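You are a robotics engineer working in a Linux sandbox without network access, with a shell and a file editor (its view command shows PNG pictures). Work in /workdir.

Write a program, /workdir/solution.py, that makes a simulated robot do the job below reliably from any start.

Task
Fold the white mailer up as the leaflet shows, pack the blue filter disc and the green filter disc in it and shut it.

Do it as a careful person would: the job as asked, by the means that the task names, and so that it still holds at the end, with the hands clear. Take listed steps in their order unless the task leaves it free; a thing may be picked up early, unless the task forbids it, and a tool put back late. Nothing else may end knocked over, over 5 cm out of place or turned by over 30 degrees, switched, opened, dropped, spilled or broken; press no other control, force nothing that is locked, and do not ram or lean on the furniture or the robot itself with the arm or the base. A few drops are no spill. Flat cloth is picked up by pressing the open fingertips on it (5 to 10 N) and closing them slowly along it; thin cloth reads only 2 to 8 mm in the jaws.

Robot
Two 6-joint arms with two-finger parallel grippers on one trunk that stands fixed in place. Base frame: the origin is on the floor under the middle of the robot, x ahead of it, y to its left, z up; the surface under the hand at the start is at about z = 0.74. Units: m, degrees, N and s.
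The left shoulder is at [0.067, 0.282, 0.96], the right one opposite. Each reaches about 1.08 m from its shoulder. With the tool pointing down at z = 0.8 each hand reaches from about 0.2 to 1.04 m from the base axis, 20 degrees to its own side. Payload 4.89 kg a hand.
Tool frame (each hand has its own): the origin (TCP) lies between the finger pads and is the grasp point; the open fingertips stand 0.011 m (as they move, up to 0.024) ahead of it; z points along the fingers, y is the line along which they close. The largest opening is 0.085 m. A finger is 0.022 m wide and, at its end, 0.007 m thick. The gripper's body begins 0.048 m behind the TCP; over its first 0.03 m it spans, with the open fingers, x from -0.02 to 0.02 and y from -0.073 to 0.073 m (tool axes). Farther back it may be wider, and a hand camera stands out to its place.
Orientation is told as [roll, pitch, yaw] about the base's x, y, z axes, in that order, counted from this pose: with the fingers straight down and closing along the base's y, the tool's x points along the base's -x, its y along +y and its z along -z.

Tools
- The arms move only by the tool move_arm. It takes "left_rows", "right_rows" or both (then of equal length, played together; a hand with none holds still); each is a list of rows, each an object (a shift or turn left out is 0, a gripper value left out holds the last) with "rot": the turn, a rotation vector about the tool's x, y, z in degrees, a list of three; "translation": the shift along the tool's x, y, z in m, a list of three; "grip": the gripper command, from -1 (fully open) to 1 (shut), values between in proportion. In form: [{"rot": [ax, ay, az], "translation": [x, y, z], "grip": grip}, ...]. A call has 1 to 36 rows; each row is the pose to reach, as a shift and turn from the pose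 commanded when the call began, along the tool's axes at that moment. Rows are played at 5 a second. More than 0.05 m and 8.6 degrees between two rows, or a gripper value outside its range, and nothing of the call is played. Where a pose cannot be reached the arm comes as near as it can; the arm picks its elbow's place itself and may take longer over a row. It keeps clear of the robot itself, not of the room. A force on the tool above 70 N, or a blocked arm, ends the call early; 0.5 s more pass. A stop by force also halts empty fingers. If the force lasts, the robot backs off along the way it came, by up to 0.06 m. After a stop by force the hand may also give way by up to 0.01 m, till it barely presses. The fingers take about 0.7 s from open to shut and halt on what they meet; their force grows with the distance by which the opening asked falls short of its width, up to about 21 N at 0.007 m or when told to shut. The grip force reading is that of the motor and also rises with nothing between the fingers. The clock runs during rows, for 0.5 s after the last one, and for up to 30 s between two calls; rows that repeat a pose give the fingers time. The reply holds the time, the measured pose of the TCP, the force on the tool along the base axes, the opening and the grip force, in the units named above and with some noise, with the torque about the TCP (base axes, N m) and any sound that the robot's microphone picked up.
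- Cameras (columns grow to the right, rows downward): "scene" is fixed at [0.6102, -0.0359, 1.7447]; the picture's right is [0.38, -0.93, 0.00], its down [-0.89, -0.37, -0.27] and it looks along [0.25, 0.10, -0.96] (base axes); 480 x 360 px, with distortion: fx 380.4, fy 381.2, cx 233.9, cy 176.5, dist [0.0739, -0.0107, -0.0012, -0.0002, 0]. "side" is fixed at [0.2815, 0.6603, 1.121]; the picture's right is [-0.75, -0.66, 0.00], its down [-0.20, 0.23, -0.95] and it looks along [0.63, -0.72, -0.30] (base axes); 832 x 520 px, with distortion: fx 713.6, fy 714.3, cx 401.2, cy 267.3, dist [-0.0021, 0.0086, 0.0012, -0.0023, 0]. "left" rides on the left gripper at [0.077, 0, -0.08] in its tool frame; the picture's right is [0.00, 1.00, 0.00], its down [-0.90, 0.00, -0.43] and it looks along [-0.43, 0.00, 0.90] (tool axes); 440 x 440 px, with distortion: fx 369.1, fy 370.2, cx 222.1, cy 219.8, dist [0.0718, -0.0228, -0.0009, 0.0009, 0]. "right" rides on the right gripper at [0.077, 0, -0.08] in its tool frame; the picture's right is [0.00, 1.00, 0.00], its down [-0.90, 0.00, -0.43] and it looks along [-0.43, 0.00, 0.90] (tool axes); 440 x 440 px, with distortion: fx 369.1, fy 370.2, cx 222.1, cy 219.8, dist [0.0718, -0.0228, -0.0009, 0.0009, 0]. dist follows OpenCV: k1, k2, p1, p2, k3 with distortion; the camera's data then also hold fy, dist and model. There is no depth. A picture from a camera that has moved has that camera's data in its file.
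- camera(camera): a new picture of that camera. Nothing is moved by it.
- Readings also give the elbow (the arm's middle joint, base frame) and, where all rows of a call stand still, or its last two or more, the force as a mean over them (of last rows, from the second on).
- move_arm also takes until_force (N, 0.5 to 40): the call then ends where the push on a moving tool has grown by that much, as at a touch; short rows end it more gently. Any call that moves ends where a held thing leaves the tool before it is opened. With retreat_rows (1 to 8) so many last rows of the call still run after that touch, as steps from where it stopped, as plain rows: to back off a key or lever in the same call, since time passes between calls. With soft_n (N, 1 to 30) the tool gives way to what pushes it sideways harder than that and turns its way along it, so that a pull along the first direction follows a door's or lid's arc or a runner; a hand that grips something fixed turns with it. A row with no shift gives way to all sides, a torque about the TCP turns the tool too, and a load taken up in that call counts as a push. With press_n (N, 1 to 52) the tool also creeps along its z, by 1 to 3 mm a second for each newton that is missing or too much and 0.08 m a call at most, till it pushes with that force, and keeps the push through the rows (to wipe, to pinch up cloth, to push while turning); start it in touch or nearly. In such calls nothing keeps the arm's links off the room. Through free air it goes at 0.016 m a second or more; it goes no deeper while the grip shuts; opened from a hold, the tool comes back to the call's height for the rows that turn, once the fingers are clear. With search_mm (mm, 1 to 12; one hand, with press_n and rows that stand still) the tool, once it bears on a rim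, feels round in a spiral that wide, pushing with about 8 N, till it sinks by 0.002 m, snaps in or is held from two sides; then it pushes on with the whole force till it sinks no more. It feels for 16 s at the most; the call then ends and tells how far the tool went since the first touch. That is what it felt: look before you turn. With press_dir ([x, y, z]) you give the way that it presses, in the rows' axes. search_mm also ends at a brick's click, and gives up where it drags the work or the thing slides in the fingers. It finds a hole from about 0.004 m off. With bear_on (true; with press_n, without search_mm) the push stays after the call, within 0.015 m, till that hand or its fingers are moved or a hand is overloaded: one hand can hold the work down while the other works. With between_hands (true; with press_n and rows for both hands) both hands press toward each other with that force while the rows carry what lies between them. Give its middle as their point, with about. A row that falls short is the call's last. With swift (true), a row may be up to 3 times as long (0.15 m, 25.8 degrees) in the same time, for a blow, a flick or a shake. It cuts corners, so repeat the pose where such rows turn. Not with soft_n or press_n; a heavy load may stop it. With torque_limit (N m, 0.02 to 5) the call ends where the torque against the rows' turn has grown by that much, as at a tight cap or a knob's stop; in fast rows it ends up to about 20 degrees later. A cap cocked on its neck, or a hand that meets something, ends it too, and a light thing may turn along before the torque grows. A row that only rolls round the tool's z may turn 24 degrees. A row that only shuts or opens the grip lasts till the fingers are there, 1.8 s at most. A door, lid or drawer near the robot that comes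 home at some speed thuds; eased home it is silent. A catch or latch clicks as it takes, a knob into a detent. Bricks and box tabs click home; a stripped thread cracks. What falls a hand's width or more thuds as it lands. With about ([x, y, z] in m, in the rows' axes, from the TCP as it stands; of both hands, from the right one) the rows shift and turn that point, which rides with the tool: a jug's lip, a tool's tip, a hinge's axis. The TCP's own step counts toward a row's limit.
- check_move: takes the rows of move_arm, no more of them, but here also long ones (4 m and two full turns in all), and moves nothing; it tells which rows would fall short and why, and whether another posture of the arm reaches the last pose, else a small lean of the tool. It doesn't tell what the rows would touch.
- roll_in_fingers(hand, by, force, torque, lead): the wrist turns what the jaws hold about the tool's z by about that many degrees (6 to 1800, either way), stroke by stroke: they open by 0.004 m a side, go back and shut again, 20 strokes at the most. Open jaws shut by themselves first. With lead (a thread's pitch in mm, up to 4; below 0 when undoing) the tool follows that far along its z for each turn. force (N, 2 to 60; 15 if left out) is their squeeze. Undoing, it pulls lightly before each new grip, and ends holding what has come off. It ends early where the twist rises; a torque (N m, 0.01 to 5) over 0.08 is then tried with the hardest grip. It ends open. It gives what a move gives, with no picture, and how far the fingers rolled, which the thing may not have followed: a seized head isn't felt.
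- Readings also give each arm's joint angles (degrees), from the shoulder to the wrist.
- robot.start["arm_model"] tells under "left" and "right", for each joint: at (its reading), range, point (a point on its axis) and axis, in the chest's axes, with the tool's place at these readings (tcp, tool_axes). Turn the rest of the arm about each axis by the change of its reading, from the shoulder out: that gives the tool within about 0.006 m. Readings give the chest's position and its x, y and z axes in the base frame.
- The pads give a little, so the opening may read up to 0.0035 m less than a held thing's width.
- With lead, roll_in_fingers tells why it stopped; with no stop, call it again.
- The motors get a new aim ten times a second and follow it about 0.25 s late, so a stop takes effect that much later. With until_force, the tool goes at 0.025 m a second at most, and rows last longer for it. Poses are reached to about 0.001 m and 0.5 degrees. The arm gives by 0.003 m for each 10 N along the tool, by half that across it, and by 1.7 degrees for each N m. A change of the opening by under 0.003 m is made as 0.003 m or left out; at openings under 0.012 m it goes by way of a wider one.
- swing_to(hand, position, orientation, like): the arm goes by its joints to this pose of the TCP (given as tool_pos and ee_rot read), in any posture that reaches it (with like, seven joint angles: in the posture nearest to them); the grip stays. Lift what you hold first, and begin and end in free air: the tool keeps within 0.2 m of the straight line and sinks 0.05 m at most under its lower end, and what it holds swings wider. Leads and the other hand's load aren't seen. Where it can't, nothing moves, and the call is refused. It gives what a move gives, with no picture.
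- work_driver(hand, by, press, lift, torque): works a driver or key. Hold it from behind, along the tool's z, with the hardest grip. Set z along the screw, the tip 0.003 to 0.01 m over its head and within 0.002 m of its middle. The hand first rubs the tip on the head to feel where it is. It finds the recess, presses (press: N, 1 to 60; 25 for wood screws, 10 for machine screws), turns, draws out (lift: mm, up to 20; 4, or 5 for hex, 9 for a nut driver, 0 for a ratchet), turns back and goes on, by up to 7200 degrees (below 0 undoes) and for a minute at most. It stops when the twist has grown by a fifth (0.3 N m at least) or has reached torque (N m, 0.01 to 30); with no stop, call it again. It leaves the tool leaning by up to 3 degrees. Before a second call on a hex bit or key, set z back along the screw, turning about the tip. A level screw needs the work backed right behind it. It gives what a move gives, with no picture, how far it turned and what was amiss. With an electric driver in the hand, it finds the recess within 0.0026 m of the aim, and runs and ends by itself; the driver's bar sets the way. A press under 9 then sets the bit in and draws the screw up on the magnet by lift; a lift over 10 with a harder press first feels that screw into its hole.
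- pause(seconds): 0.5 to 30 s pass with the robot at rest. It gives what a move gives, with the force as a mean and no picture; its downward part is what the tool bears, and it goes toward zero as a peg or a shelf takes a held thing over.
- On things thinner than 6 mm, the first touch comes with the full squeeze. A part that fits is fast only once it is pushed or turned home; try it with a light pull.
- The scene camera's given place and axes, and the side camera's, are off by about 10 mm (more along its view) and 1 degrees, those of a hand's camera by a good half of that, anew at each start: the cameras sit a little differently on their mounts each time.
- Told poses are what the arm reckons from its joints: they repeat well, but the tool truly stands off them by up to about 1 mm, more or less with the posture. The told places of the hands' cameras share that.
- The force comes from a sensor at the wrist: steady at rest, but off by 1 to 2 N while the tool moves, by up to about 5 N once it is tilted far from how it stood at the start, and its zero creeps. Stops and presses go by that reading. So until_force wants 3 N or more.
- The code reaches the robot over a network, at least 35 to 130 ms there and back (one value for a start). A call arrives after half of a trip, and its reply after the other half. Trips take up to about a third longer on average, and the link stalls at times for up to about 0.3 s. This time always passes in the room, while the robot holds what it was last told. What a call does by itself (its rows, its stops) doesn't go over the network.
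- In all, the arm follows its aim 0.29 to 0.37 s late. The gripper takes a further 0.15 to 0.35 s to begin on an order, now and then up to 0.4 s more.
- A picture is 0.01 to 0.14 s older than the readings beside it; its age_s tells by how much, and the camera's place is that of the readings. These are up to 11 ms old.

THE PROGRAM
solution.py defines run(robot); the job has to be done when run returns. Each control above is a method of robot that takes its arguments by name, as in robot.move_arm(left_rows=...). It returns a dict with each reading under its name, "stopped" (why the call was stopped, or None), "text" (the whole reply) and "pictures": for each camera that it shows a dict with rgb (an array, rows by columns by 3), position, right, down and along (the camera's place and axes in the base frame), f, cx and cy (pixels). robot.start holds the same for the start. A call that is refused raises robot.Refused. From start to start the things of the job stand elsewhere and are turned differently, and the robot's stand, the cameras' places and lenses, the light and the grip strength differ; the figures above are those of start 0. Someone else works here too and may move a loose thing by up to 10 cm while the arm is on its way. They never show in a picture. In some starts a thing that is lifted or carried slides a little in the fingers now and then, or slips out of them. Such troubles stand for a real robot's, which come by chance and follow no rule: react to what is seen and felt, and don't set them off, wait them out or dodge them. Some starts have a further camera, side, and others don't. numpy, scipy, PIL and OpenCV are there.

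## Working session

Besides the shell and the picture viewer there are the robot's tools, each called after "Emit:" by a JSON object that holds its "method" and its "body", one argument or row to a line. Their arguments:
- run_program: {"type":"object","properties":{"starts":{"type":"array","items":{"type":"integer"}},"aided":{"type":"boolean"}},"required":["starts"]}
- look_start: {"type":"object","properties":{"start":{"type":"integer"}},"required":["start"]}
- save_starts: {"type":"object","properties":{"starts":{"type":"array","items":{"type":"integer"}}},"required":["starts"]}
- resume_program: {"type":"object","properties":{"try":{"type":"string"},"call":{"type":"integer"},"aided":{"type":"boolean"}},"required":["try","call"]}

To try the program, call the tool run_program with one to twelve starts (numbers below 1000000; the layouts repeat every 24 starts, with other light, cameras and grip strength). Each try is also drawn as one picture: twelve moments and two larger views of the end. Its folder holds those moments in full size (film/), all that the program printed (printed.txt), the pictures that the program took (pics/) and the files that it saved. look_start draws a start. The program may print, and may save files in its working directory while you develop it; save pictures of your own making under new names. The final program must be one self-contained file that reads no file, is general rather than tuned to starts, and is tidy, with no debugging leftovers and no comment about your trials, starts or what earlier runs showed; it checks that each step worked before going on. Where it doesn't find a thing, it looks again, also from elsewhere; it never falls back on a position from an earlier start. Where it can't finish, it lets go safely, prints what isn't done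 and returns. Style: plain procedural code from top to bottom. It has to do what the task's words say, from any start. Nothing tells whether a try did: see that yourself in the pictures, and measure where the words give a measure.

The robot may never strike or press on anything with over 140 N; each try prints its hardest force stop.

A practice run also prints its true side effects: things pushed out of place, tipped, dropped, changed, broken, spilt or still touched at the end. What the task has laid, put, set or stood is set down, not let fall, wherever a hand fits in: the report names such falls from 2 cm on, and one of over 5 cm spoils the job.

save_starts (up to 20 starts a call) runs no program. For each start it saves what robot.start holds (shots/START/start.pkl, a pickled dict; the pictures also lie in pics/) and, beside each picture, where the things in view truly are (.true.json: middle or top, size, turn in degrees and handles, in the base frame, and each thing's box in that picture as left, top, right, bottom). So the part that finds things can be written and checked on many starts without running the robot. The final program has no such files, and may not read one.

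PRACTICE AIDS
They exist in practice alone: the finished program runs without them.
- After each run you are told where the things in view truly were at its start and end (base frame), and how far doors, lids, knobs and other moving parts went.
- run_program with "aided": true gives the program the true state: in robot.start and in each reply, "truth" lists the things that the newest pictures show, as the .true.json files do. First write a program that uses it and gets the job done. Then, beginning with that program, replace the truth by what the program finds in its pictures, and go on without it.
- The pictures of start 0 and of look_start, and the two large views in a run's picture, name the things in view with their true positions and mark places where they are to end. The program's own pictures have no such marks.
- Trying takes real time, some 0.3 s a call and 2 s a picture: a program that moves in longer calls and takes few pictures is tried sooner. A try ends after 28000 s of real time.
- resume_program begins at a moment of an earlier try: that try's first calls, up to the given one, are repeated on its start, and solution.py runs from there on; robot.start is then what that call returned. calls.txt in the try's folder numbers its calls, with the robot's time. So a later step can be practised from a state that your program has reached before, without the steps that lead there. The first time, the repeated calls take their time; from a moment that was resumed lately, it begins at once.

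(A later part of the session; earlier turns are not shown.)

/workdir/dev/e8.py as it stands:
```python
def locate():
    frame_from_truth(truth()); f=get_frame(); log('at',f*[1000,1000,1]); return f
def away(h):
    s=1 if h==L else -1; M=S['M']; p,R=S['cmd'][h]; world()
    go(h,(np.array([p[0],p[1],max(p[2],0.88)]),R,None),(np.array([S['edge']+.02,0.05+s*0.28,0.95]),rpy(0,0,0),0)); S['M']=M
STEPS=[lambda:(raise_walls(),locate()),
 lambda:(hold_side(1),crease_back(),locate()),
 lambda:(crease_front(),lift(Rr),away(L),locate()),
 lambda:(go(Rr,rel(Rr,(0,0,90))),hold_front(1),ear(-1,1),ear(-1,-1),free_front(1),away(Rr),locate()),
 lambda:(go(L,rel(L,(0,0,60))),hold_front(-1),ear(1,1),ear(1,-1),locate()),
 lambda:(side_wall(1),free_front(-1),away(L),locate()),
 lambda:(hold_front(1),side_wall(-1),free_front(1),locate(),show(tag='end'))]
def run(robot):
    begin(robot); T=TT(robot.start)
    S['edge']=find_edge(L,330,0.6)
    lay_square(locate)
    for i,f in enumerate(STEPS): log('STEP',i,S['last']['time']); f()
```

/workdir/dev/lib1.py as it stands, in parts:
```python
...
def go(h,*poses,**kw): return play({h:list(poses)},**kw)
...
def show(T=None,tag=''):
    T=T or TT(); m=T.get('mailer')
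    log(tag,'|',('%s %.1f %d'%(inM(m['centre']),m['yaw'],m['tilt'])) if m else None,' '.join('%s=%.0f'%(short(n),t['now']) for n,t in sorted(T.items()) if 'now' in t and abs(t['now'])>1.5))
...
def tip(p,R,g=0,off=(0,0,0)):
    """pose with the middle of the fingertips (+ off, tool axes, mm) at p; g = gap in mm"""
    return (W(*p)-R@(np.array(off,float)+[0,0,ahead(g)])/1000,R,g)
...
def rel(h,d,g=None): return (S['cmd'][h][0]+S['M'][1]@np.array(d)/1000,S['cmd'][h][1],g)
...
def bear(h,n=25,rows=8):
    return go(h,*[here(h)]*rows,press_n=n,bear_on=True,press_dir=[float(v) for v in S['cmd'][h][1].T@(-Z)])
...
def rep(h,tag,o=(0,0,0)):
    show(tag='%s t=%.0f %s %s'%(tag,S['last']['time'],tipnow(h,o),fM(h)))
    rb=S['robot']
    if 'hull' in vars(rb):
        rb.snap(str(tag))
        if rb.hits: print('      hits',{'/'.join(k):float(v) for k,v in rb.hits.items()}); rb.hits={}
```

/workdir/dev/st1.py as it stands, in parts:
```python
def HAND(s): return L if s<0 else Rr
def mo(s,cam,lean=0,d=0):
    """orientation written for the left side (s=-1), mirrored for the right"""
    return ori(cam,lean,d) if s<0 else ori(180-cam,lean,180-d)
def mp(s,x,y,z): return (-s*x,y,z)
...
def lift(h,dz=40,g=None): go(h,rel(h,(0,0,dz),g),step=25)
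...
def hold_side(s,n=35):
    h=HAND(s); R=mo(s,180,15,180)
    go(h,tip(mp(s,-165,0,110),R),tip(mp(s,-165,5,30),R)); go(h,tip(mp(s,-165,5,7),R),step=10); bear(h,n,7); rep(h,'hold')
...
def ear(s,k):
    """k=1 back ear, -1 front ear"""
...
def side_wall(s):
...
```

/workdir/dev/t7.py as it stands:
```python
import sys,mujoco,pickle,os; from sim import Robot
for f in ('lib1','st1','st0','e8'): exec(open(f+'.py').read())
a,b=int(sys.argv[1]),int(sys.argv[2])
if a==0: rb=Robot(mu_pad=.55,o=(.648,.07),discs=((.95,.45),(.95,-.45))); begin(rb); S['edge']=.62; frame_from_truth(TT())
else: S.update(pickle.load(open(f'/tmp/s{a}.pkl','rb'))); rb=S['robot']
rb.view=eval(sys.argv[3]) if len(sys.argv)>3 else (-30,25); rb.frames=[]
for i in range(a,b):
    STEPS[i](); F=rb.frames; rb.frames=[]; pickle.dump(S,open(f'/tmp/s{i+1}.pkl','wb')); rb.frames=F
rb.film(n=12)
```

View /workdir/pics/a.png

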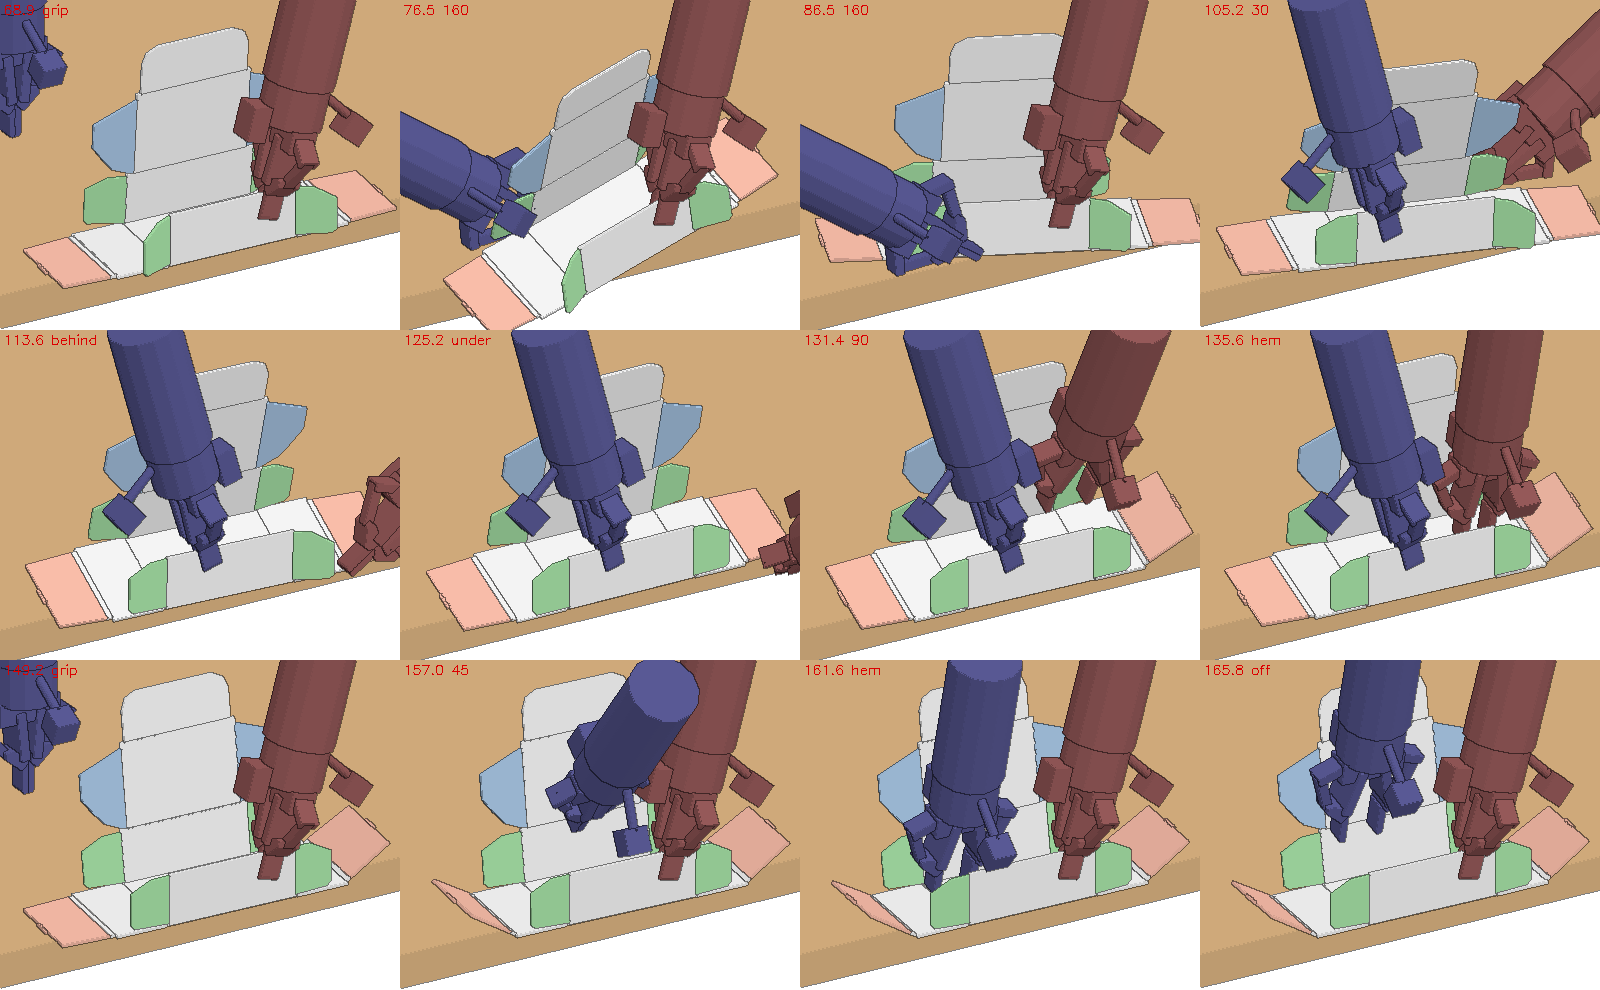

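```bash
cd /workdir; ls start0/pics runs/019_start4 runs/019_start4/film; cat runs/019_start4/log.txt | tail -30; cat dev/st2.py dev/st3.py dev/e4.py dev/e5.py dev/r2.py dev/r3.py dev/r4.py
```

```text
runs/019_start4:
calls.txt
film
film.png
log.txt
pics
printed.txt
solution.py

runs/019_start4/film:
00_0s.png
01_16s.png
02_28s.png
03_47s.png
04_59s.png
05_76s.png
06_90s.png
07_110s.png
08_126s.png
09_146s.png
10_162s.png
11_175s.png

start0/pics:
000_left.json
000_left.png
000_right.json
000_right.png
000_scene.json
000_scene.png
000_side.json
000_side.png
['time: 156.8', "right joints allow a turn about the tool's z of: [140.0, -200.0]"] 0.0107
dict_keys(['stopped', 'text', 'time', 'left_tool_pos', 'left_ee_rot', 'left_wrist_force', 'left_still pressing with', 'left_wrist_torque', 'left_gripper_width', 'left_grasp_force', 'left_joint angles', 'left_elbow', 'right_tool_pos', 'right_ee_rot', 'right_wrist_force', 'right_wrist_torque', 'right_gripper_width', 'right_grasp_force', 'right_joint angles', 'right_elbow', "right joints allow a turn about the tool's z of", 'chest position', 'chest axes', 'truth', 'pictures'])
open t=158 [78.6  0.8 30.4] [ 0.3 -0.9 -0.1] | [5.4 0.7 1. ] -92.0 0 BW=43 FW=58 LBE=61 LFE=81 RBE=88 RFE=88 RIW=105 ROW=88 RWT=43
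up t=159 [ 79.8  -0.3 100.2] [ 0.5 -0.2 -0.6] | [5.4 0.7 1. ] -92.0 0 BW=44 FW=58 LBE=61 LFE=81 RBE=62 RFE=85 RIW=71 ROW=56 RWT=32
top 70 t=161 [80.3 -0.4 71. ] [-0.1 -2.5  5. ] | [5.4 0.7 1. ] -92.0 0 BW=44 FW=58 LBE=61 LFE=81 RBE=62 RFE=85 RIW=80 ROW=54 RWT=35
['time: 161.4', "right joints allow a turn about the tool's z of: [140.0, -200.0]"]
top 66 t=162 [78.6 -0.6 70.4] [-1.1 -3.1 13.9] | [5.4 0.7 1. ] -92.0 0 BW=44 FW=58 LBE=61 LFE=81 RBE=62 RFE=87 RIW=81 ROW=56 RWT=34
['time: 162.3', "right joints allow a turn about the tool's z of: [140.0, -200.0]"]
top 63 t=163 [78.2 -0.5 69.9] [-2.4 -6.3 26.8] | [5.4 0.7 1. ] -92.0 0 BW=44 FW=59 LBE=61 LFE=81 RBE=62 RFE=88 RIW=86 ROW=56 RWT=29
['time: 163.2', "right joints allow a turn about the tool's z of: [140.0, -200.0]"]
top 60 t=164 [78.3 -0.1 69.4] [ -4.5 -13.2  46.4] | [5.4 0.7 1. ] -92.0 0 BW=44 FW=59 LBE=61 LFE=81 RBE=63 RFE=88 RIW=91 ROW=57 RWT=24
['time: 164.1', "right joints allow a turn about the tool's z of: [140.0, -200.0]"]
   SHORT right [  1.6  -4.2 -22.8] 0.9
up t=165 [84.5  1.7 87.2] [ 0.2 -0.2 -0.7] | [5.4 0.7 1. ] -92.0 0 BW=44 FW=60 LBE=61 LFE=81 RBE=62 RFE=82 RIW=71 ROW=52 RWT=29
fw 60 t=168 [ 50.  -83.9  33.3] [-0.3 -0.8 -0.4] | [5.4 0.7 1. ] -92.0 0 BW=44 FW=60 LBE=61 LFE=81 RFE=82 RIW=71 ROW=52 RWT=29
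['time: 168.1', "right joints allow a turn about the tool's z of: [130.0, -210.0]"]
fw 70 t=169 [ 49.5 -78.   38.6] [ 0.1 -1.4 -0.2] | [5.4 0.7 1. ] -92.0 0 BW=44 FW=68 LBE=61 LFE=81 RFE=82 RIW=71 ROW=52 RWT=29
['time: 169.0', "right joints allow a turn about the tool's z of: [140.0, -210.0]"]
fw 80 t=170 [ 50.4 -71.1  43.1] [-0.4 -2.  -0.8] | [5.4 0.7 1. ] -92.0 0 BW=44 FW=77 LBE=61 LFE=81 RFE=82 RIW=71 ROW=52 RWT=29
['time: 169.8', "right joints allow a turn about the tool's z of: [140.0, -210.0]"]
fw 86 t=171 [ 50.  -66.7  44.3] [-1.2 -2.3 -0.6] | [5.4 0.7 1. ] -92.0 0 BW=44 FW=83 LBE=61 LFE=81 RFE=82 RIW=71 ROW=52 RWT=29
['time: 170.7', "right joints allow a turn about the tool's z of: [140.0, -210.0]"]
fw 90 t=172 [ 49.9 -63.   45.8] [-0.8 -1.8 -0.7] | [5.4 0.7 1. ] -92.0 0 BW=44 FW=87 LBE=61 LFE=81 RBE=62 RFE=84 RIW=71 ROW=52 RWT=29
['time: 171.7', "right joints allow a turn about the tool's z of: [140.0, -210.0]"]
fw 94 t=173 [ 50.2 -60.9  46.4] [ 0.7 -1.6 -1.1] | [5.4 0.7 1. ] -92.0 0 BW=44 FW=90 LBE=61 LFE=81 RBE=62 RFE=86 RIW=71 ROW=52 RWT=29
['time: 172.6', "right joints allow a turn about the tool's z of: [140.0, -210.0]"]
fw 98 t=174 [ 50.1 -57.1  46.8] [ 1.  -4.7 -0.7] | [4.3 1.6 1. ] -92.0 0 BW=44 FW=93 LBE=61 LFE=81 RBE=62 RFE=88 RIW=71 ROW=52 RWT=29
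['time: 173.5', "right joints allow a turn about the tool's z of: [140.0, -210.0]"]
rel t=175 [  49.8 -119.    39.1] [-0.8  0.8 -0.7] | [4.3 1.6 1. ] -92.0 0 BW=44 FW=66 LBE=61 LFE=81 RFE=88 RIW=71 ROW=52
end | [4.3 1.6 1. ] -92.0 0 BW=44 FW=66 LBE=61 LFE=81 RFE=88 RIW=71 ROW=52
def HAND(s): return L if s<0 else Rr
def mo(s,cam,lean=0,d=0):
    """orientation written for the left side (s=-1), mirrored for the right"""
    return ori(cam,lean,d) if s<0 else ori(180-cam,lean,180-d)
def mp(s,x,y,z): return (-s*x,y,z)
def hold_base(s,x=-45,y=10,n=25):
    h=HAND(s); R=mo(s,-110,22,200)
    go(h,tip(mp(s,x-20,y-15,110),R),tip(mp(s,x,y,40),R),tip(mp(s,x,y,8),R)); bear(h,n,6); rep(h,'hold')
def front_wall(top=135):
    R=ori(-90,45,-90)
    go(L,tip((-45,-160,90),R),tip((-45,-150,-20),R),tip((-45,-108,-30),R)); rep(L,'under')
    go(L,*[tip(front(a,46,-45,13),R) for a in range(0,100,10)],step=15); rep(L,90)
    go(L,*[tip(front(a,46,-45,t),R) for a,t in ((110,8),(120,5),(top,2))],step=8); rep(L,top)
    go(L,*[tip(front(a,46,-45,13),R) for a in (110,90,70,55)],tip((-60,-120,90),R),step=25); rep(L,'off')
def front_ear(s):
    h=HAND(s); R=mo(s,180,8,180); g=60
    def P(x,yi,z,gg=g): return tip(mp(s,x,yi-gg/2,z),R,gg)
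    go(h,P(-115,-105,110),P(-115,-105,25)); rep(h,'behind')
    go(h,P(-113,-45,18),P(-110,-35,18),P(-100,-28,18),step=15); rep(h,'60')
    go(h,P(-66,-28,18),step=12); rep(h,'130')
    go(h,*[tip(mp(s,-64,-50,18),R,44)]*2,tip(mp(s,-64,-52,18),R,30),*[tip(mp(s,-64,-52,18),R,14)]*4); rep(h,'hem')
    go(h,*[tip(mp(s,-64,-52,18),R,50)]*3,tip(mp(s,-64,-52,95),R,50),step=15); rep(h,'off')
def back_ear(s):
    h=HAND(s); R=mo(s,180,38,180)
    def P(x,y,z,R): return tip(mp(s,x,y,z),R)
    go(h,P(-190,20,110,R),P(-180,95,60,R),P(-113,95,22,R)); rep(h,'behind')
    R2=mo(s,200,38,200)
    go(h,P(-113,55,18,R),P(-108,30,16,R2),step=15); rep(h,'50')
    R3=mo(s,230,25,230); R4=mo(s,250,20,260)
    go(h,P(-85,15,14,R3),P(-62,18,12,R4),step=12); rep(h,'110')
    go(h,P(-52,32,10,R4),step=8); rep(h,'140')
    go(h,P(-50,42,10,R4),step=8); rep(h,'160')
    go(h,P(-52,25,40,R4),P(-60,5,100,R4),step=15); rep(h,'off')
def side(a,r,y,t=1.5):
    c,s=cs(a); return (-83.2-r*c-t*s,y,1.5+r*s-t*c)
def side_lift(s):
    h=HAND(s); o=(-11,0,0); R=mo(s,-90)
    go(h,tip(mp(s,-193,-58,70),R,0,o),tip(mp(s,-193,-58,5),R,0,o))
    go(h,*[tip(mp(s,-193,-58,0),R,0,o)]*2)
    go(h,tip(mp(s,-193,-36,0),R,0,o),step=1,until_force=3); _,y0,_=tipnow(h,o); rep(h,'touch',o)
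    go(h,*[tip(mp(s,*side(a,110-a*.03,y0+.3)),R,0,o) for a in [0,0,0,1,2,4]+list(range(6,62,4))],press_n=4.5,press_dir=pdir(h,Y)); rep(h,'lifted',o)
    go(h,rel(h,(s*22,-3,-22)),rel(h,(s*40,-15,-30))); rep(h,'off',o)
def side_roll(s):
    h=HAND(s)
    def P(x,z,lean,g=0):   # inner finger's pad corner at x,z
        R=mo(s,-90,lean,180); d=R.T@S['M'][1]@np.array([-s,0,0])
        return tip(mp(s,x,0,z),R,g,(0,np.sign(d[1])*g/2,0))
    go(h,P(-240,70,45),P(-225,20,45),P(-188,22,45)); rep(h,'under')
    go(h,*[P(side(a,108,0,8)[0],side(a,108,0,8)[2],45) for a in range(20,91,10)],step=15); rep(h,90)
    go(h,P(-72,110,38),P(-55,104,30),step=10); rep(h,'45')
    go(h,P(-42,88,20,20),P(-38,72,10,45),step=10); rep(h,'90')
    go(h,P(-38,55,0,65),step=8); rep(h,'120')
    go(h,P(-40,25,0,62),step=8); rep(h,'140')
    R=mo(s,-90)
    go(h,*[tip(mp(s,x,0,z),R,g) for x,z,g in ((-74,23,50),(-77,21,38),(-79,19,26),(-80,18,16),(-80,18,9),(-80,18,9),(-80,18,9))]); rep(h,'hem')
    go(h,*[tip(mp(s,-80,0,22),R,40)]*3,tip(mp(s,-80,0,100),R,40),step=15); rep(h,'off')
def run(robot):
    begin(robot)
    frame_from_truth(T0(robot)); M=S['M']
    # pictures of the blank
    out=[]
    for cam,x,y,z in ((-90,0,40,330),(-90,-120,0,150),(-90,-80,150,150),(-90,0,-60,150),(-90,0,220,150),(180,-100,0,150),(180,0,40,330)):
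        R=ori(cam,25.5,cam+180)
        p=W(x,y,z)-R@np.array([0.077,0,-0.08])
        if z<200: p=p+[0,0,0.06]
        go('left',p,R,g=-1); hold('left'); r=robot.camera(camera='left'); out.append(r['pictures']['left'])
    pickle.dump((out,M),open('views.pkl','wb'))
    go('left',[0.65,0.35,1.0],rpy(0,0,0))
    S['M']=(np.array([0.74,-0.33,0.74]),np.eye(3))
    go('right',*tip(0,0,80,ori(180),g=1))
    for cam,d,angs in ((180,-90,(0,10,20,30,40,50,60,65)),(90,-90,(0,10,20,30,45,60,70))):
      for a in angs:
        R=ori(cam,a,d)
        go('right',*tip(0,0,50,R)); go('right',*tip(0,0,12+a*0.3,R))
        r=play({'right':[tip(0,0,-3,R)]},step=0.002,until_force=3)
        z=tipnow('right')[2]
        play({'right':[tip(0,0,z-1.5,R)]*3})
        print(cam,a,z,tipnow('right'),fM('right'),S['last']['right_wrist_torque'],np.round(to_rpy(measured('right')[1]),1),S['last']['right_gripper_width'])
        go('right',*tip(0,0,50,R))
def run(robot):
    resume(robot)
    Rr=ori(-30,35,45); Rl=ori(-90); o=(-11,0,0); x=-25
    play({'right':[tip(-10,35,30,Rr),tip(50,42,30,Rr),tip(50,42,6,Rr)]}); bear('right',15); truth('side')
    x=-50
    def arc(a,r):
        a=np.radians(a); return (x,-51.5-r*np.cos(a)-1.5*np.sin(a),1.5+r*np.sin(a)-1.5*np.cos(a))
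    R2=ori(-90,20,-90)
    play({'left':[tip(*arc(40,52),R2,o)]})
    for a,dw in ((128,0),(128,0),(128,10),(128,30),(140,0),(150,0),(160,0),(170,0),(175,0),(178,0),(178,20)):
        play({'left':[tip(*arc(b,52),R2 if b<130 else Rl,o) for b in range(50,a+1,10)]+[tip(*arc(a,52),R2 if a<130 else Rl,o)]*4}); f0=fM('left')
        if dw: S['last']=robot.pause(seconds=dw)
        print(a,dw,tipnow('left',o),f0,fM('left'),ang('front wall'),end='')
        play({'left':[tip(*arc(b,52),R2 if b<130 else Rl,o) for b in range(a,49,-10)]+[tip(*arc(45,52),R2,o)]*4}); print('   back',fM('left'),ang('front wall'))
    robot.pause(seconds=30); show(truth('side'))
import pickle,numpy as np,cv2,json,glob,sys
sys.path.insert(0,'dev')
from rect import project
from scipy.optimize import least_squares
out,(o,R)=pickle.load(open('runs/011_start4/views.pkl','rb'))
sc=4
def grid(x0,x1,y0,y1):
    xs=np.arange(x0,x1,1/sc); ys=np.arange(y1,y0,-1/sc)
    return np.stack(np.meshgrid(xs,ys),-1)
def draw(im,x0,x1,y0,y1):
    for x in range(x0,x1,10):
        for y in range(y0,y1,10):
            cv2.circle(im,((x-x0)*sc,(y1-y)*sc),2 if x%50==0 and y%50==0 else 1,(255,0,0),-1)
            if x%50==0 and y%50==0: cv2.putText(im,f'{x},{y}',((x-x0)*sc+3,(y1-y)*sc-3),0,0.4,(0,0,255))
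    return im
B=(-230,140,-130,230)
G=grid(*B)
ims=[]
for k,(s,dx,dy) in ((0,(1,0,0)),):
    P=o+np.concatenate([G*s+[dx,dy],np.full(G.shape[:2]+(1,),3.0)],-1)/1000@R.T
    uv=project(out[k],P).astype(np.float32); ims.append(draw(cv2.remap(out[k]['rgb'],uv[...,0],uv[...,1],cv2.INTER_CUBIC),*B))
cv2.imwrite('pics/a.png',np.hstack(ims)[...,::-1])
import pickle,numpy as np,cv2,sys
sys.path.insert(0,'dev')
from rect import project
ims=[]
sc=0.2
xs=np.arange(1400,400,-1/sc); ys=np.arange(800,-800,-1/sc)
Yg,Xg=np.meshgrid(ys,xs)
P=np.stack([Xg,Yg,np.full_like(Xg,740)],-1)/1000
for s in range(24):
    d=pickle.load(open(f'shots/{s}/start.pkl','rb')); p=d['pictures']['scene']
    uv=project(p,P).astype(np.float32); im=cv2.remap(cv2.GaussianBlur(p['rgb'],(0,0),0.7),uv[...,0],uv[...,1],cv2.INTER_LINEAR)
    for x in (600,1000): cv2.line(im,(0,int((1400-x)*sc)),(400,int((1400-x)*sc)),(255,0,0),1)
    for y in (0,-700): cv2.line(im,(int((800-y)*sc),0),(int((800-y)*sc),300),(255,0,0),1)
    cv2.putText(im,str(s),(3,15),0,0.5,(255,255,0))
    ims.append(im)
cv2.imwrite('pics/a.png',np.vstack([np.hstack(ims[i*4:i*4+4]) for i in range(6)])[...,::-1])
def run(robot):
    begin(robot); T=truth(); frame_from_truth(T); S['edge']=.6206; h=Rr; s=1; S['gap'][h]=62
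    R=mo(s,-90,8,-90); show(T,'start')
    for x,z,g in ((-74,27,50),(-77,27,38),(-79,27,26),(-80,27,20),(-80,27,16),(-80,27,12),(-80,27,8)):
        r=go(h,tip(mp(s,x,0,z),R,g)); rep(h,'hem %d'%g); log([l for l in r['text'].split('\n') if not l.startswith(('left_','right_','chest'))],r['right_gripper_width'])
    log(r.keys())
    go(h,*[tip(mp(s,-80,0,27),R,40)]*4); rep(h,'open'); go(h,tip(mp(s,-80,0,100),R,40)); rep(h,'up')
    go(h,tip((80,0,100),R,0),tip((80,0,80),R,0))
    for z in (70,66,63,60):
        r=go(h,tip((80,0,z),R,0)); rep(h,'top %d'%z); log([l for l in r['text'].split('\n') if not l.startswith(('left_','right_','chest'))])
    go(h,tip((80,0,110),R,0)); rep(h,'up')
    R=ori(-90,30,-90)
    go(h,tip((50,-130,110),R,0),tip((50,-120,40),R,0))
    for a in (60,70,80,86,90,94,98):
        r=go(h,tip(front(a,44,50,12),R,0)); rep(h,'fw %d'%a); log([l for l in r['text'].split('\n') if not l.startswith(('left_','right_','chest'))])
    go(h,tip((50,-120,40),R,0)); rep(h,'rel'); show(truth(),'end')
    print(open('log.txt').read()[-2400:])
```

```bash
cd /workdir/dev; python3 - <<'E'
s=open('e8.py').read()
a=s.index(' lambda:(go(Rr,rel(Rr,(0,0,90)))'); b=s.index('def run')
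s=s[:a]+''' lambda:(hold_side(1),ear(-1,1),ear(-1,-1),lift(Rr),locate()),
 lambda:(hold_side(-1),ear(1,1),ear(1,-1),locate()),
 lambda:(side_wall(1),lift(L),away(L),locate()),
 lambda:(hold_wall(1),side_wall(-1),locate(),show(tag='end'))]
'''+s[b:]
open('e8.py','w').write(s)
E
cat >> st1.py <<'E'
def hold_wall(s):
    h=HAND(s); R=mo(s,-90,12,180)
    go(h,tip(mp(s,-90,0,120),R,40),tip(mp(s,-80,0,75),R,40),tip(mp(s,-80,0,45),R,40),step=30)
    go(h,*[tip(mp(s,-80,0,45),R,g) for g in (25,15,5)]); go(h,rel(h,(0,0,-4))); rep(h,'grip')
E
python3 t7.py 3 5 2>&1 | cut -c1-220
```

```text
hold t=68 [165.5   5.    5.7] [-5.6 -0.  34.9] | [0.2 0.  1.6] -90.5 0 BW=89 FW=91 LBE=-22 LFE=-23 RBE=-22 RFE=-23
behind t=71 [-100.  104.   14.] [ 0. -0. -0.] | [0.3 0.  1.6] -90.5 0 BW=89 FW=91 LBE=-22 LFE=-23 RBE=-22 RFE=-23
30 t=73 [-99.9  35.5  11.4] [-2.5  2.4  0.4] | [  1.9 -14.7   2.2] -85.9 0 BW=101 FW=91 LBE=13 LFE=-23 LOW=-2 RBE=-22 RFE=-23
      hits {'left_back_ear/leftfolb': 0.8}
100 t=74 [-69.7  18.9  11. ] [-1.5  2.   0.6] | [  5.  -31.4   1.6] -80.5 0 BW=98 FW=91 LBE=-2 LFE=-23 RBE=-22 RFE=-23
160 t=76 [-48.4  33.6  10.7] [ 0.  0. -0.] | [  5.  -31.6   1.6] -80.4 0 BW=89 FW=91 LBE=-3 LFE=-23 RBE=-22 RFE=-23
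off t=79 [-150.   10.   90.] [-0. -0.  0.] | [  5.1 -32.8   1.6] -79.9 0 BW=89 FW=91 LBE=-3 LFE=-23 RBE=-22 RFE=-23
behind t=81 [-100. -104.   14.] [ 0.  0. -0.] | [  5.1 -32.8   1.6] -79.9 0 BW=89 FW=91 LBE=-3 LFE=-23 RBE=-22 RFE=-23
30 t=83 [-99. -35.  11.] [ 0.  0. -0.] | [  5.1 -32.8   1.6] -79.9 0 BW=89 FW=91 LBE=-3 LFE=-23 RBE=-22 RFE=-23
100 t=84 [-70. -19.  11.] [-0.  -0.2  0. ] | [  5.1 -32.8   1.6] -79.9 0 BW=85 FW=91 LBE=-6 LFE=-23 RBE=-22 RFE=-23
160 t=86 [-49. -34.  11.] [ 0. -0. -0.] | [  5.1 -32.8   1.6] -80.0 0 BW=89 FW=91 LBE=-3 LFE=-23 RBE=-22 RFE=-23
off t=89 [-150.  -10.   90.] [-0.  0.  0.] | [  5.  -32.6   1.6] -80.0 0 BW=89 FW=91 LBE=-3 LFE=-23 RBE=-22 RFE=-23
at [614.7  65.1 -80. ]
hold t=96 [-165.     5.   -15.4] [ 0.  0. -0.] | [ -13.6  -86.1 -464.6] -98.6 172 BW=89 FW=90 LBE=-3 LFE=-23 RBE=-22 RFE=-23
behind t=99 [100. 104.  14.] [-0. -0. -0.] | [   -86.2   -478.4 -16035.5] -120.2 90 BW=83 FW=91 LBE=-3 LFE=-23 RBE=-22 RFE=-23
30 t=101 [99. 35. 11.] [-0. -0. -0.] | [  -119.8   -690.2 -35440.8] -177.3 150 BW=88 FW=91 LBE=-3 LFE=-23 RBE=-22 RFE=-23
100 t=102 [70. 19. 11.] [-0. -0. -0.] | [  -147.4   -832.9 -50717.1] 158.3 144 BW=87 FW=91 LBE=-3 LFE=-23 RBE=-22 RFE=-23
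160 t=104 [49. 34. 11.] [-0.  0. -0.] | [  -179.   -1007.1 -75305.1] 135.6 150 BW=86 FW=91 LBE=-3 LFE=-23 RBE=-22 RFE=-23
off t=107 [150.  10.  90.] [ 0. -0.  0.] | [   -242.7   -1363.7 -138898.9] 109.1 154 BW=89 FW=91 LBE=-3 LFE=-23 RBE=-22 RFE=-23
behind t=109 [ 100. -104.   14.] [-0.  0. -0.] | [   -281.6   -1583.6 -188359.7] 106.2 155 BW=88 FW=91 LBE=-3 LFE=-23 RBE=-22 RFE=-23
30 t=111 [ 99. -35.  11.] [-0.  0. -0.] | [   -317.    -1801.3 -245257.1] 108.2 162 BW=87 FW=91 LBE=-3 LFE=-23 RBE=-22 RFE=-23
100 t=112 [ 70. -19.  11.] [-0.  0. -0.] | [   -339.8   -1931.7 -282953.6] 108.9 157 BW=87 FW=91 LBE=-3 LFE=-23 RBE=-22 RFE=-23
160 t=114 [ 49. -34.  11.] [-0. -0. -0.] | [   -373.2   -2108.2 -337353.2] 109.7 159 BW=88 FW=91 LBE=-3 LFE=-23 RBE=-22 RFE=-23
off t=117 [150. -10.  90.] [0. 0. 0.] | [   -431.9   -2453.6 -460278.4] 112.9 157 BW=87 FW=91 LBE=-3 LFE=-23 RBE=-22 RFE=-23
at [-1876.6    65.2   112.4]
```

View /workdir/pics/a.png

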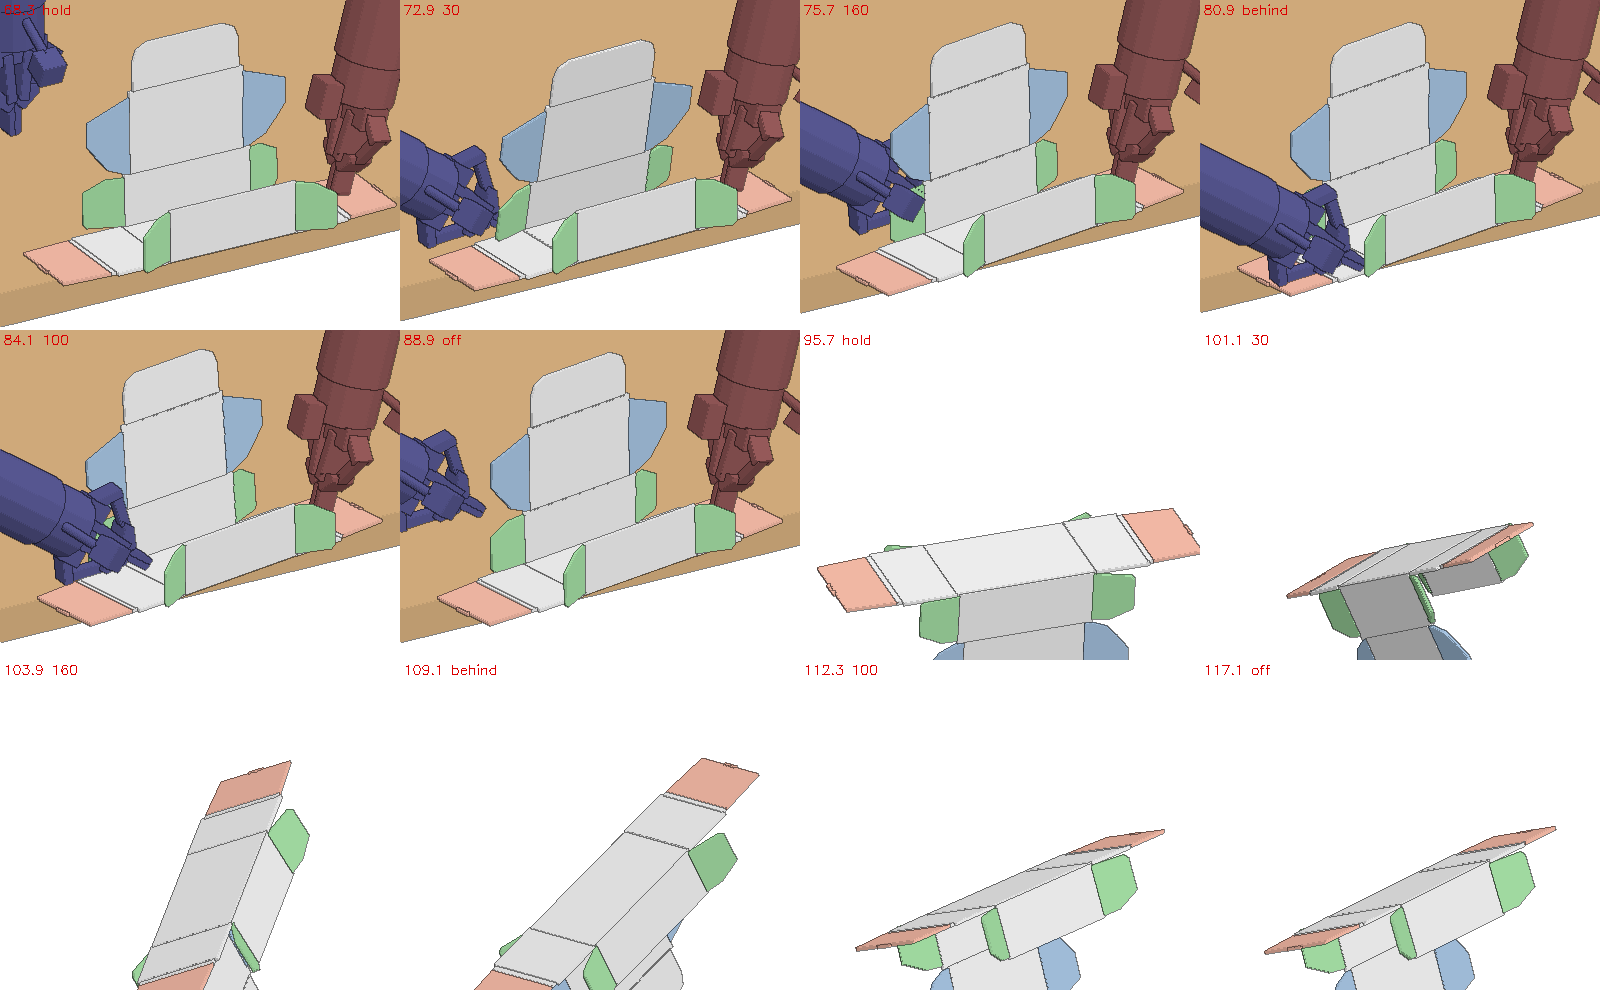

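```bash
cd /workdir/dev; python3 - <<'E'
s=open('e8.py').read()
a=s.index(' lambda:(hold_side(1),ear'); b=s.index('def run')
s=s[:a]+''' lambda:(hold_base(1),ear(-1,1),ear(-1,-1),free_base(1),locate()),
 lambda:(hold_base(-1),ear(1,1),ear(1,-1),locate()),
 lambda:(side_wall(1),away(Rr),free_base(-1),locate()),
 lambda:(hold_base(1),side_wall(-1),locate(),show(tag='end'))]
'''+s[b:]
open('e8.py','w').write(s)
E
cat >> st1.py <<'E'
def hold_base(s,n=35):
    h=HAND(s); R=mo(s,180,23,200)
    go(h,tip(mp(s,-70,-25,130),R,0),tip(mp(s,-38,-6,55),R,0),tip(mp(s,-27,0,22),R,0)); go(h,tip(mp(s,-22,2,7),R,0),step=10); bear(h,n,7); rep(h,'hold')
def free_base(s):
    h=HAND(s); R=mo(s,180,23,200); lift(h,22)
    go(h,tip(mp(s,-38,-6,55),R,0),tip(mp(s,-70,-25,130),R,0),tip(mp(s,-200,-25,150),R,0))
E
python3 t7.py 3 7 2>&1 | cut -c1-220
```

```text
hold t=69 [23.2  1.6  7.3] [-4.8  1.8 34.8] | [ 0.2 -0.1  1.5] -90.5 0 BW=89 FW=85 LBE=-22 LFE=-23 RBE=-22 RFE=-23
      hits {'front_wall/rightcpla': 0.4}
behind t=71 [-100.  104.   14.] [ 0. -0. -0.] | [ 0.4 -0.2  1.5] -90.5 0 BW=89 FW=85 LBE=-22 LFE=-23 RBE=-22 RFE=-23
      hits {'front_wall/rightcpla': 1.1}
30 t=73 [-99.6  35.2  11.3] [-1.7  1.   0.4] | [ 0.4 -0.5  1.6] -90.3 0 BW=90 FW=85 LBE=60 LFE=-23 RBE=-22 RFE=-23
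      hits {'front_wall/rightcpla': 0.3, 'lid/rightdrvb': 0.8, 'left_back_ear/leftfolb': 1.9}
100 t=74 [-70.2  18.5  11.1] [-1.9 -1.4  1. ] | [ 0.5 -0.5  1.6] -90.3 0 BW=89 FW=85 LBE=123 LFE=-23 RBE=-22 RFE=-23
      hits {'front_wall/rightcpla': 0.3, 'lid/rightdrvb': 0.3}
160 t=76 [-49.2  32.5  11.9] [-1.6 -8.   4.6] | [0.6 0.  1.6] -90.6 0 BW=77 FW=85 LBE=164 LFE=-23 RBE=-22 RFE=-23
      hits {'front_wall/rightcpla': 3.8}
off t=79 [-148.9   10.9   88.7] [-0. -0.  0.] | [0.7 0.3 1.6] -90.9 0 BW=89 FW=85 LBE=89 LFE=-23 RBE=-22 RFE=-23
      hits {'front_wall/rightcpla': 0.3}
behind t=81 [-100. -104.   14.] [ 0.  0. -0.] | [0.7 0.3 1.6] -90.9 0 BW=89 FW=85 LBE=89 LFE=-23 RBE=-22 RFE=-23
      hits {'front_wall/rightcpla': 0.2}
30 t=83 [-99.5 -35.2  11.2] [-1.4 -1.2  0.2] | [0.8 0.6 1.6] -91.1 0 BW=89 FW=85 LBE=89 LFE=60 RBE=-22 RFE=-23
      hits {'front_wall/rightcpla': 1.8, 'left_front_ear/leftfolb': 1.6}
100 t=85 [-70.3 -18.6  11.2] [-2.1  1.   0.5] | [0.8 0.6 1.6] -91.1 0 BW=89 FW=85 LBE=89 LFE=122 RBE=-22 RFE=-23
      hits {'front_wall/rightcpla': 0.8}
160 t=86 [-49.4 -32.4  12. ] [-2.2  8.1  4.1] | [0.8 0.  1.6] -90.7 0 BW=89 FW=77 LBE=89 LFE=164 RBE=-22 RFE=-23
off t=89 [-148.9  -10.9   88.8] [-0.  0.  0.] | [ 0.8 -0.5  1.5] -90.4 0 BW=89 FW=85 LBE=89 LFE=89 RBE=-22 RFE=-23
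      hits {'front_wall/rightcpla': 0.9}
at [646.9  69.1 -90.4]
hold t=98 [-23.2   1.6   7.3] [ 4.8  1.8 35. ] | [-0.2 -0.1  1.6] -90.4 0 BW=89 FW=85 LBE=89 LFE=89 RBE=-22 RFE=-23
      hits {'front_wall/leftcplb': 4.2}
behind t=102 [100. 104.  14.] [-0. -0. -0.] | [-0.4 -0.1  1.5] -90.4 0 BW=89 FW=85 LBE=89 LFE=89 RBE=-22 RFE=-23
      hits {'front_wall/leftcplb': 0.7}
30 t=104 [99.6 35.2 11.3] [1.6 0.8 0.5] | [-0.3 -0.6  1.6] -90.7 0 BW=90 FW=85 LBE=89 LFE=89 RBE=60 RFE=-23
      hits {'front_wall/leftcplb': 1.6, 'lid/leftdrva': 1.2, 'right_back_ear/rightfola': 1.3}
100 t=105 [70.2 18.5 11.1] [ 1.8 -1.4  1.1] | [-0.4 -0.5  1.6] -90.6 0 BW=89 FW=85 LBE=89 LFE=89 RBE=123 RFE=-23
      hits {'front_wall/leftcplb': 0.3, 'lid/leftdrva': 0.6}
160 t=107 [49.3 32.5 12.1] [ 1.8 -8.2  4.8] | [-0.5 -0.1  1.6] -90.4 0 BW=76 FW=85 LBE=89 LFE=89 RBE=164 RFE=-23
      hits {'front_wall/leftcplb': 0.3}
off t=110 [148.9  11.   88.6] [ 0. -0.  0.] | [-0.6  0.3  1.5] -90.1 0 BW=89 FW=85 LBE=89 LFE=89 RBE=89 RFE=-23
      hits {'front_wall/leftcplb': 0.3}
behind t=112 [ 100. -104.   14.] [-0.  0. -0.] | [-0.6  0.3  1.6] -90.1 0 BW=89 FW=85 LBE=89 LFE=89 RBE=89 RFE=-23
      hits {'front_wall/leftcplb': 0.8}
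30 t=114 [ 99.5 -35.2  11.1] [ 1.5 -1.1  0.2] | [-0.7  0.5  1.5] -89.9 0 BW=89 FW=85 LBE=89 LFE=89 RBE=89 RFE=60
      hits {'front_wall/leftcplb': 1.5, 'right_front_ear/rightfola': 2.0}
100 t=115 [ 70.3 -18.6  11.2] [2.1 0.9 0.6] | [-0.7  0.5  1.5] -89.9 0 BW=89 FW=85 LBE=89 LFE=89 RBE=89 RFE=122
      hits {'front_wall/leftcplb': 0.9}
160 t=117 [ 49.3 -32.5  12. ] [2.1 7.9 4.2] | [-0.7 -0.   1.6] -90.2 0 BW=89 FW=77 LBE=89 LFE=89 RBE=89 RFE=164
      hits {'front_wall/leftcplb': 0.2}
off t=120 [148.9 -10.8  88.9] [0. 0. 0.] | [-0.7 -0.5  1.5] -90.6 0 BW=89 FW=85 LBE=89 LFE=89 RBE=89 RFE=89
      hits {'front_wall/leftcplb': 3.9}
at [646.4  69.8 -90.6]
under t=123 [195.  -34.6 -24. ] [-0.  0. -0.] | [-0.   0.   1.6] -90.6 0 BW=89 FW=85 LBE=89 LFE=89 RBE=89 RFE=89
      hits {'front_wall/leftcplb': 0.8}
up t=125 [192.3 -26.1  22.3] [ 1.4 -3.6 -0.4] | [-0.1  0.5  1.6] -90.2 0 BW=89 FW=85 LBE=89 LFE=89 RBE=89 RFE=89 RIW=7 ROW=20 RWT=8
      hits {'front_wall/leftcplb': 0.3, 'right_inner_wall/rightfola': 2.1}
90 t=127 [ 92.1 -23.8 109.3] [ 1.  -0.3  0.5] | [-0.   1.1  1.6] -89.7 0 BW=89 FW=85 LBE=89 LFE=89 RBE=89 RFE=89 RIW=5 ROW=86 RWT=6
      hits {'front_wall/leftcplb': 3.1, 'right_inner_wall/rightfola': 3.8}
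45 t=128 [ 55.  -14.2 104.5] [ 0.9 -0.7  1.9] | [-0.1  1.   1.6] -89.8 0 BW=89 FW=85 LBE=89 LFE=89 RBE=90 RFE=90 RIW=15 ROW=90 RWT=34
      hits {'front_wall/leftcplb': 0.3}
90 t=129 [60.4 -8.2 72.6] [ 0.2 -1.4  3.4] | [-0.1  1.   1.6] -89.8 0 BW=89 FW=85 LBE=89 LFE=89 RBE=89 RFE=89 RIW=14 ROW=84 RWT=83
      hits {'front_wall/leftcplb': 0.2}
120 t=130 [70.2 -4.8 54.7] [-1.1 -1.1  2.3] | [-0.1  1.   1.6] -89.8 0 BW=89 FW=85 LBE=89 LFE=89 RBE=89 RFE=88 RIW=26 ROW=81 RWT=91
      hits {'front_wall/leftcplb': 0.3}
140 t=132 [71.2  0.3 27.8] [-0.7 -0.4  1.7] | [-0.   1.   1.6] -89.8 0 BW=89 FW=85 LBE=89 LFE=89 RBE=90 RFE=89 RIW=39 ROW=88 RWT=100
      hits {'front_wall/leftcplb': 4.5}
hem t=132 [73.8  0.2 25.8] [-1.5  0.2  1.3] | [-0.   1.   1.5] -89.8 0 BW=89 FW=85 LBE=89 LFE=89 RBE=90 RFE=89 RIW=50 ROW=88 RWT=98
hem t=133 [76.9  0.  24.9] [-2.   0.1  1. ] | [-0.   0.9  1.5] -89.8 0 BW=89 FW=85 LBE=89 LFE=89 RBE=90 RFE=89 RIW=61 ROW=88 RWT=96
      hits {'front_wall/leftcplb': 0.3}
hem t=133 [79.  -0.1 24.1] [-2.  -0.1  1.1] | [-0.   0.9  1.6] -89.8 0 BW=89 FW=85 LBE=89 LFE=89 RBE=90 RFE=90 RIW=70 ROW=89 RWT=97
      hits {'front_wall/leftcplb': 1.6}
hem t=134 [80.  -0.1 24. ] [-2.2 -0.5  1. ] | [0.1 0.9 1.6] -89.8 0 BW=89 FW=85 LBE=89 LFE=89 RBE=90 RFE=90 RIW=78 ROW=89 RWT=97
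hem t=135 [80.4 -0.3 23.8] [-0.3 -1.9 -0.1] | [0.2 0.7 1.6] -90.0 0 BW=89 FW=85 LBE=89 LFE=89 RBE=90 RFE=90 RIW=90 ROW=90 RWT=90
      hits {'front_wall/leftcplb': 0.3}
off t=137 [ 80. -20. 100.] [-0. -0.  0.] | [0.2 0.7 1.5] -90.0 0 BW=89 FW=85 LBE=89 LFE=89 RBE=90 RFE=90 RIW=90 ROW=90 RWT=90
      hits {'front_wall/leftcplb': 1.6}
at [647.1  69.5 -90. ]
hold t=148 [23.3  1.5  7.3] [-4.4  1.6 34.6] | [ 0.4 -0.1  1.5] -90.0 0 BW=89 FW=85 LBE=89 LFE=89 RBE=90 RFE=90 RIW=90 ROW=90 RWT=90
      hits {'front_wall/leftcplb': 0.6, 'front_wall/rightcpla': 4.4}
under t=151 [-195.   -37.4  -24. ] [-0.  0. -0.] | [ 0.6 -0.2  1.5] -90.0 0 BW=89 FW=85 LBE=89 LFE=89 RBE=90 RFE=90 RIW=90 ROW=90 RWT=90
      hits {'front_wall/rightcpla': 4.9}
up t=153 [-192.4  -26.    22.3] [-1.9 -3.1 -0.2] | [0.8 0.4 1.5] -90.5 0 BW=89 FW=85 LBE=89 LFE=89 LIW=7 LOW=19 LWT=8 RBE=90 RFE=90 RIW=90 ROW=90 RWT=90
      hits {'front_wall/rightcpla': 2.9}
90 t=155 [-92.  -24.  109.3] [-1.1 -0.2  0.4] | [0.7 0.7 1.5] -90.8 0 BW=89 FW=85 LBE=90 LFE=89 LIW=5 LOW=86 LWT=6 RBE=90 RFE=90 RIW=90 ROW=90 RWT=90
      hits {'front_wall/rightcpla': 2.7, 'left_inner_wall/leftfolb': 2.9}
45 t=156 [-55.  -14.2 104.6] [-0.9 -0.5  1.8] | [0.7 0.5 1.5] -90.6 0 BW=89 FW=85 LBE=90 LFE=90 LIW=15 LOW=90 LWT=34 RBE=90 RFE=90 RIW=90 ROW=90 RWT=90
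      hits {'front_wall/rightcpla': 2.8}
90 t=157 [-60.3  -8.1  72.4] [-0.2 -0.2  3.2] | [0.8 0.4 1.5] -90.6 0 BW=89 FW=85 LBE=89 LFE=89 LIW=14 LOW=82 LWT=84 RBE=90 RFE=90 RIW=90 ROW=90 RWT=90
      hits {'front_wall/rightcpla': 2.8}
120 t=158 [-70.2  -5.   55. ] [ 1.3 -1.3  2.9] | [0.7 0.4 1.5] -90.6 0 BW=89 FW=85 LBE=89 LFE=88 LIW=32 LOW=80 LWT=85 RBE=90 RFE=90 RIW=90 ROW=90 RWT=90
      hits {'front_wall/rightcpla': 0.5}
140 t=160 [-71.2   0.3  27.6] [ 0.8 -0.5  1.6] | [0.7 0.4 1.5] -90.6 0 BW=89 FW=85 LBE=90 LFE=89 LIW=47 LOW=87 LWT=93 RBE=90 RFE=90 RIW=90 ROW=90 RWT=90
      hits {'front_wall/rightcpla': 0.6}
hem t=160 [-73.9   0.   26. ] [ 1.2 -0.4  1.6] | [0.7 0.4 1.5] -90.6 0 BW=89 FW=85 LBE=90 LFE=89 LIW=56 LOW=87 LWT=92 RBE=90 RFE=90 RIW=90 ROW=90 RWT=90
hem t=161 [-76.9   0.   25. ] [ 1.6 -0.2  1.5] | [0.6 0.4 1.5] -90.6 0 BW=89 FW=85 LBE=90 LFE=89 LIW=66 LOW=88 LWT=92 RBE=90 RFE=90 RIW=90 ROW=90 RWT=90
hem t=161 [-78.9   0.   23.9] [ 1.9 -0.2  1.4] | [0.6 0.4 1.5] -90.6 0 BW=89 FW=85 LBE=90 LFE=90 LIW=74 LOW=89 LWT=94 RBE=90 RFE=90 RIW=90 ROW=90 RWT=90
      hits {'front_wall/rightcpla': 0.5}
hem t=162 [-79.9   0.   23.9] [ 2.1 -0.1  0.9] | [0.6 0.4 1.5] -90.6 0 BW=89 FW=85 LBE=90 LFE=90 LIW=81 LOW=89 LWT=95 RBE=90 RFE=90 RIW=90 ROW=90 RWT=90
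      hits {'front_wall/rightcpla': 0.4}
hem t=163 [-79.9  -0.2  23.9] [ 2.8 -1.4  0.5] | [ 0.4 -0.   1.5] -90.3 0 BW=89 FW=85 LBE=90 LFE=90 LIW=90 LOW=90 LWT=90 RBE=90 RFE=90 RIW=90 ROW=90 RWT=90
off t=165 [-80. -20. 100.] [ 0. -0.  0.] | [ 0.4 -0.   1.5] -90.3 0 BW=89 FW=85 LBE=90 LFE=90 LIW=90 LOW=90 LWT=90 RBE=90 RFE=90 RIW=90 ROW=90 RWT=90
      hits {'front_wall/rightcpla': 4.0}
at [647.1  69.1 -90.3]
end | [-0.  -0.   1.5] -90.3 0 BW=89 FW=85 LBE=90 LFE=90 LIW=90 LOW=90 LWT=90 RBE=90 RFE=90 RIW=90 ROW=90 RWT=90
```

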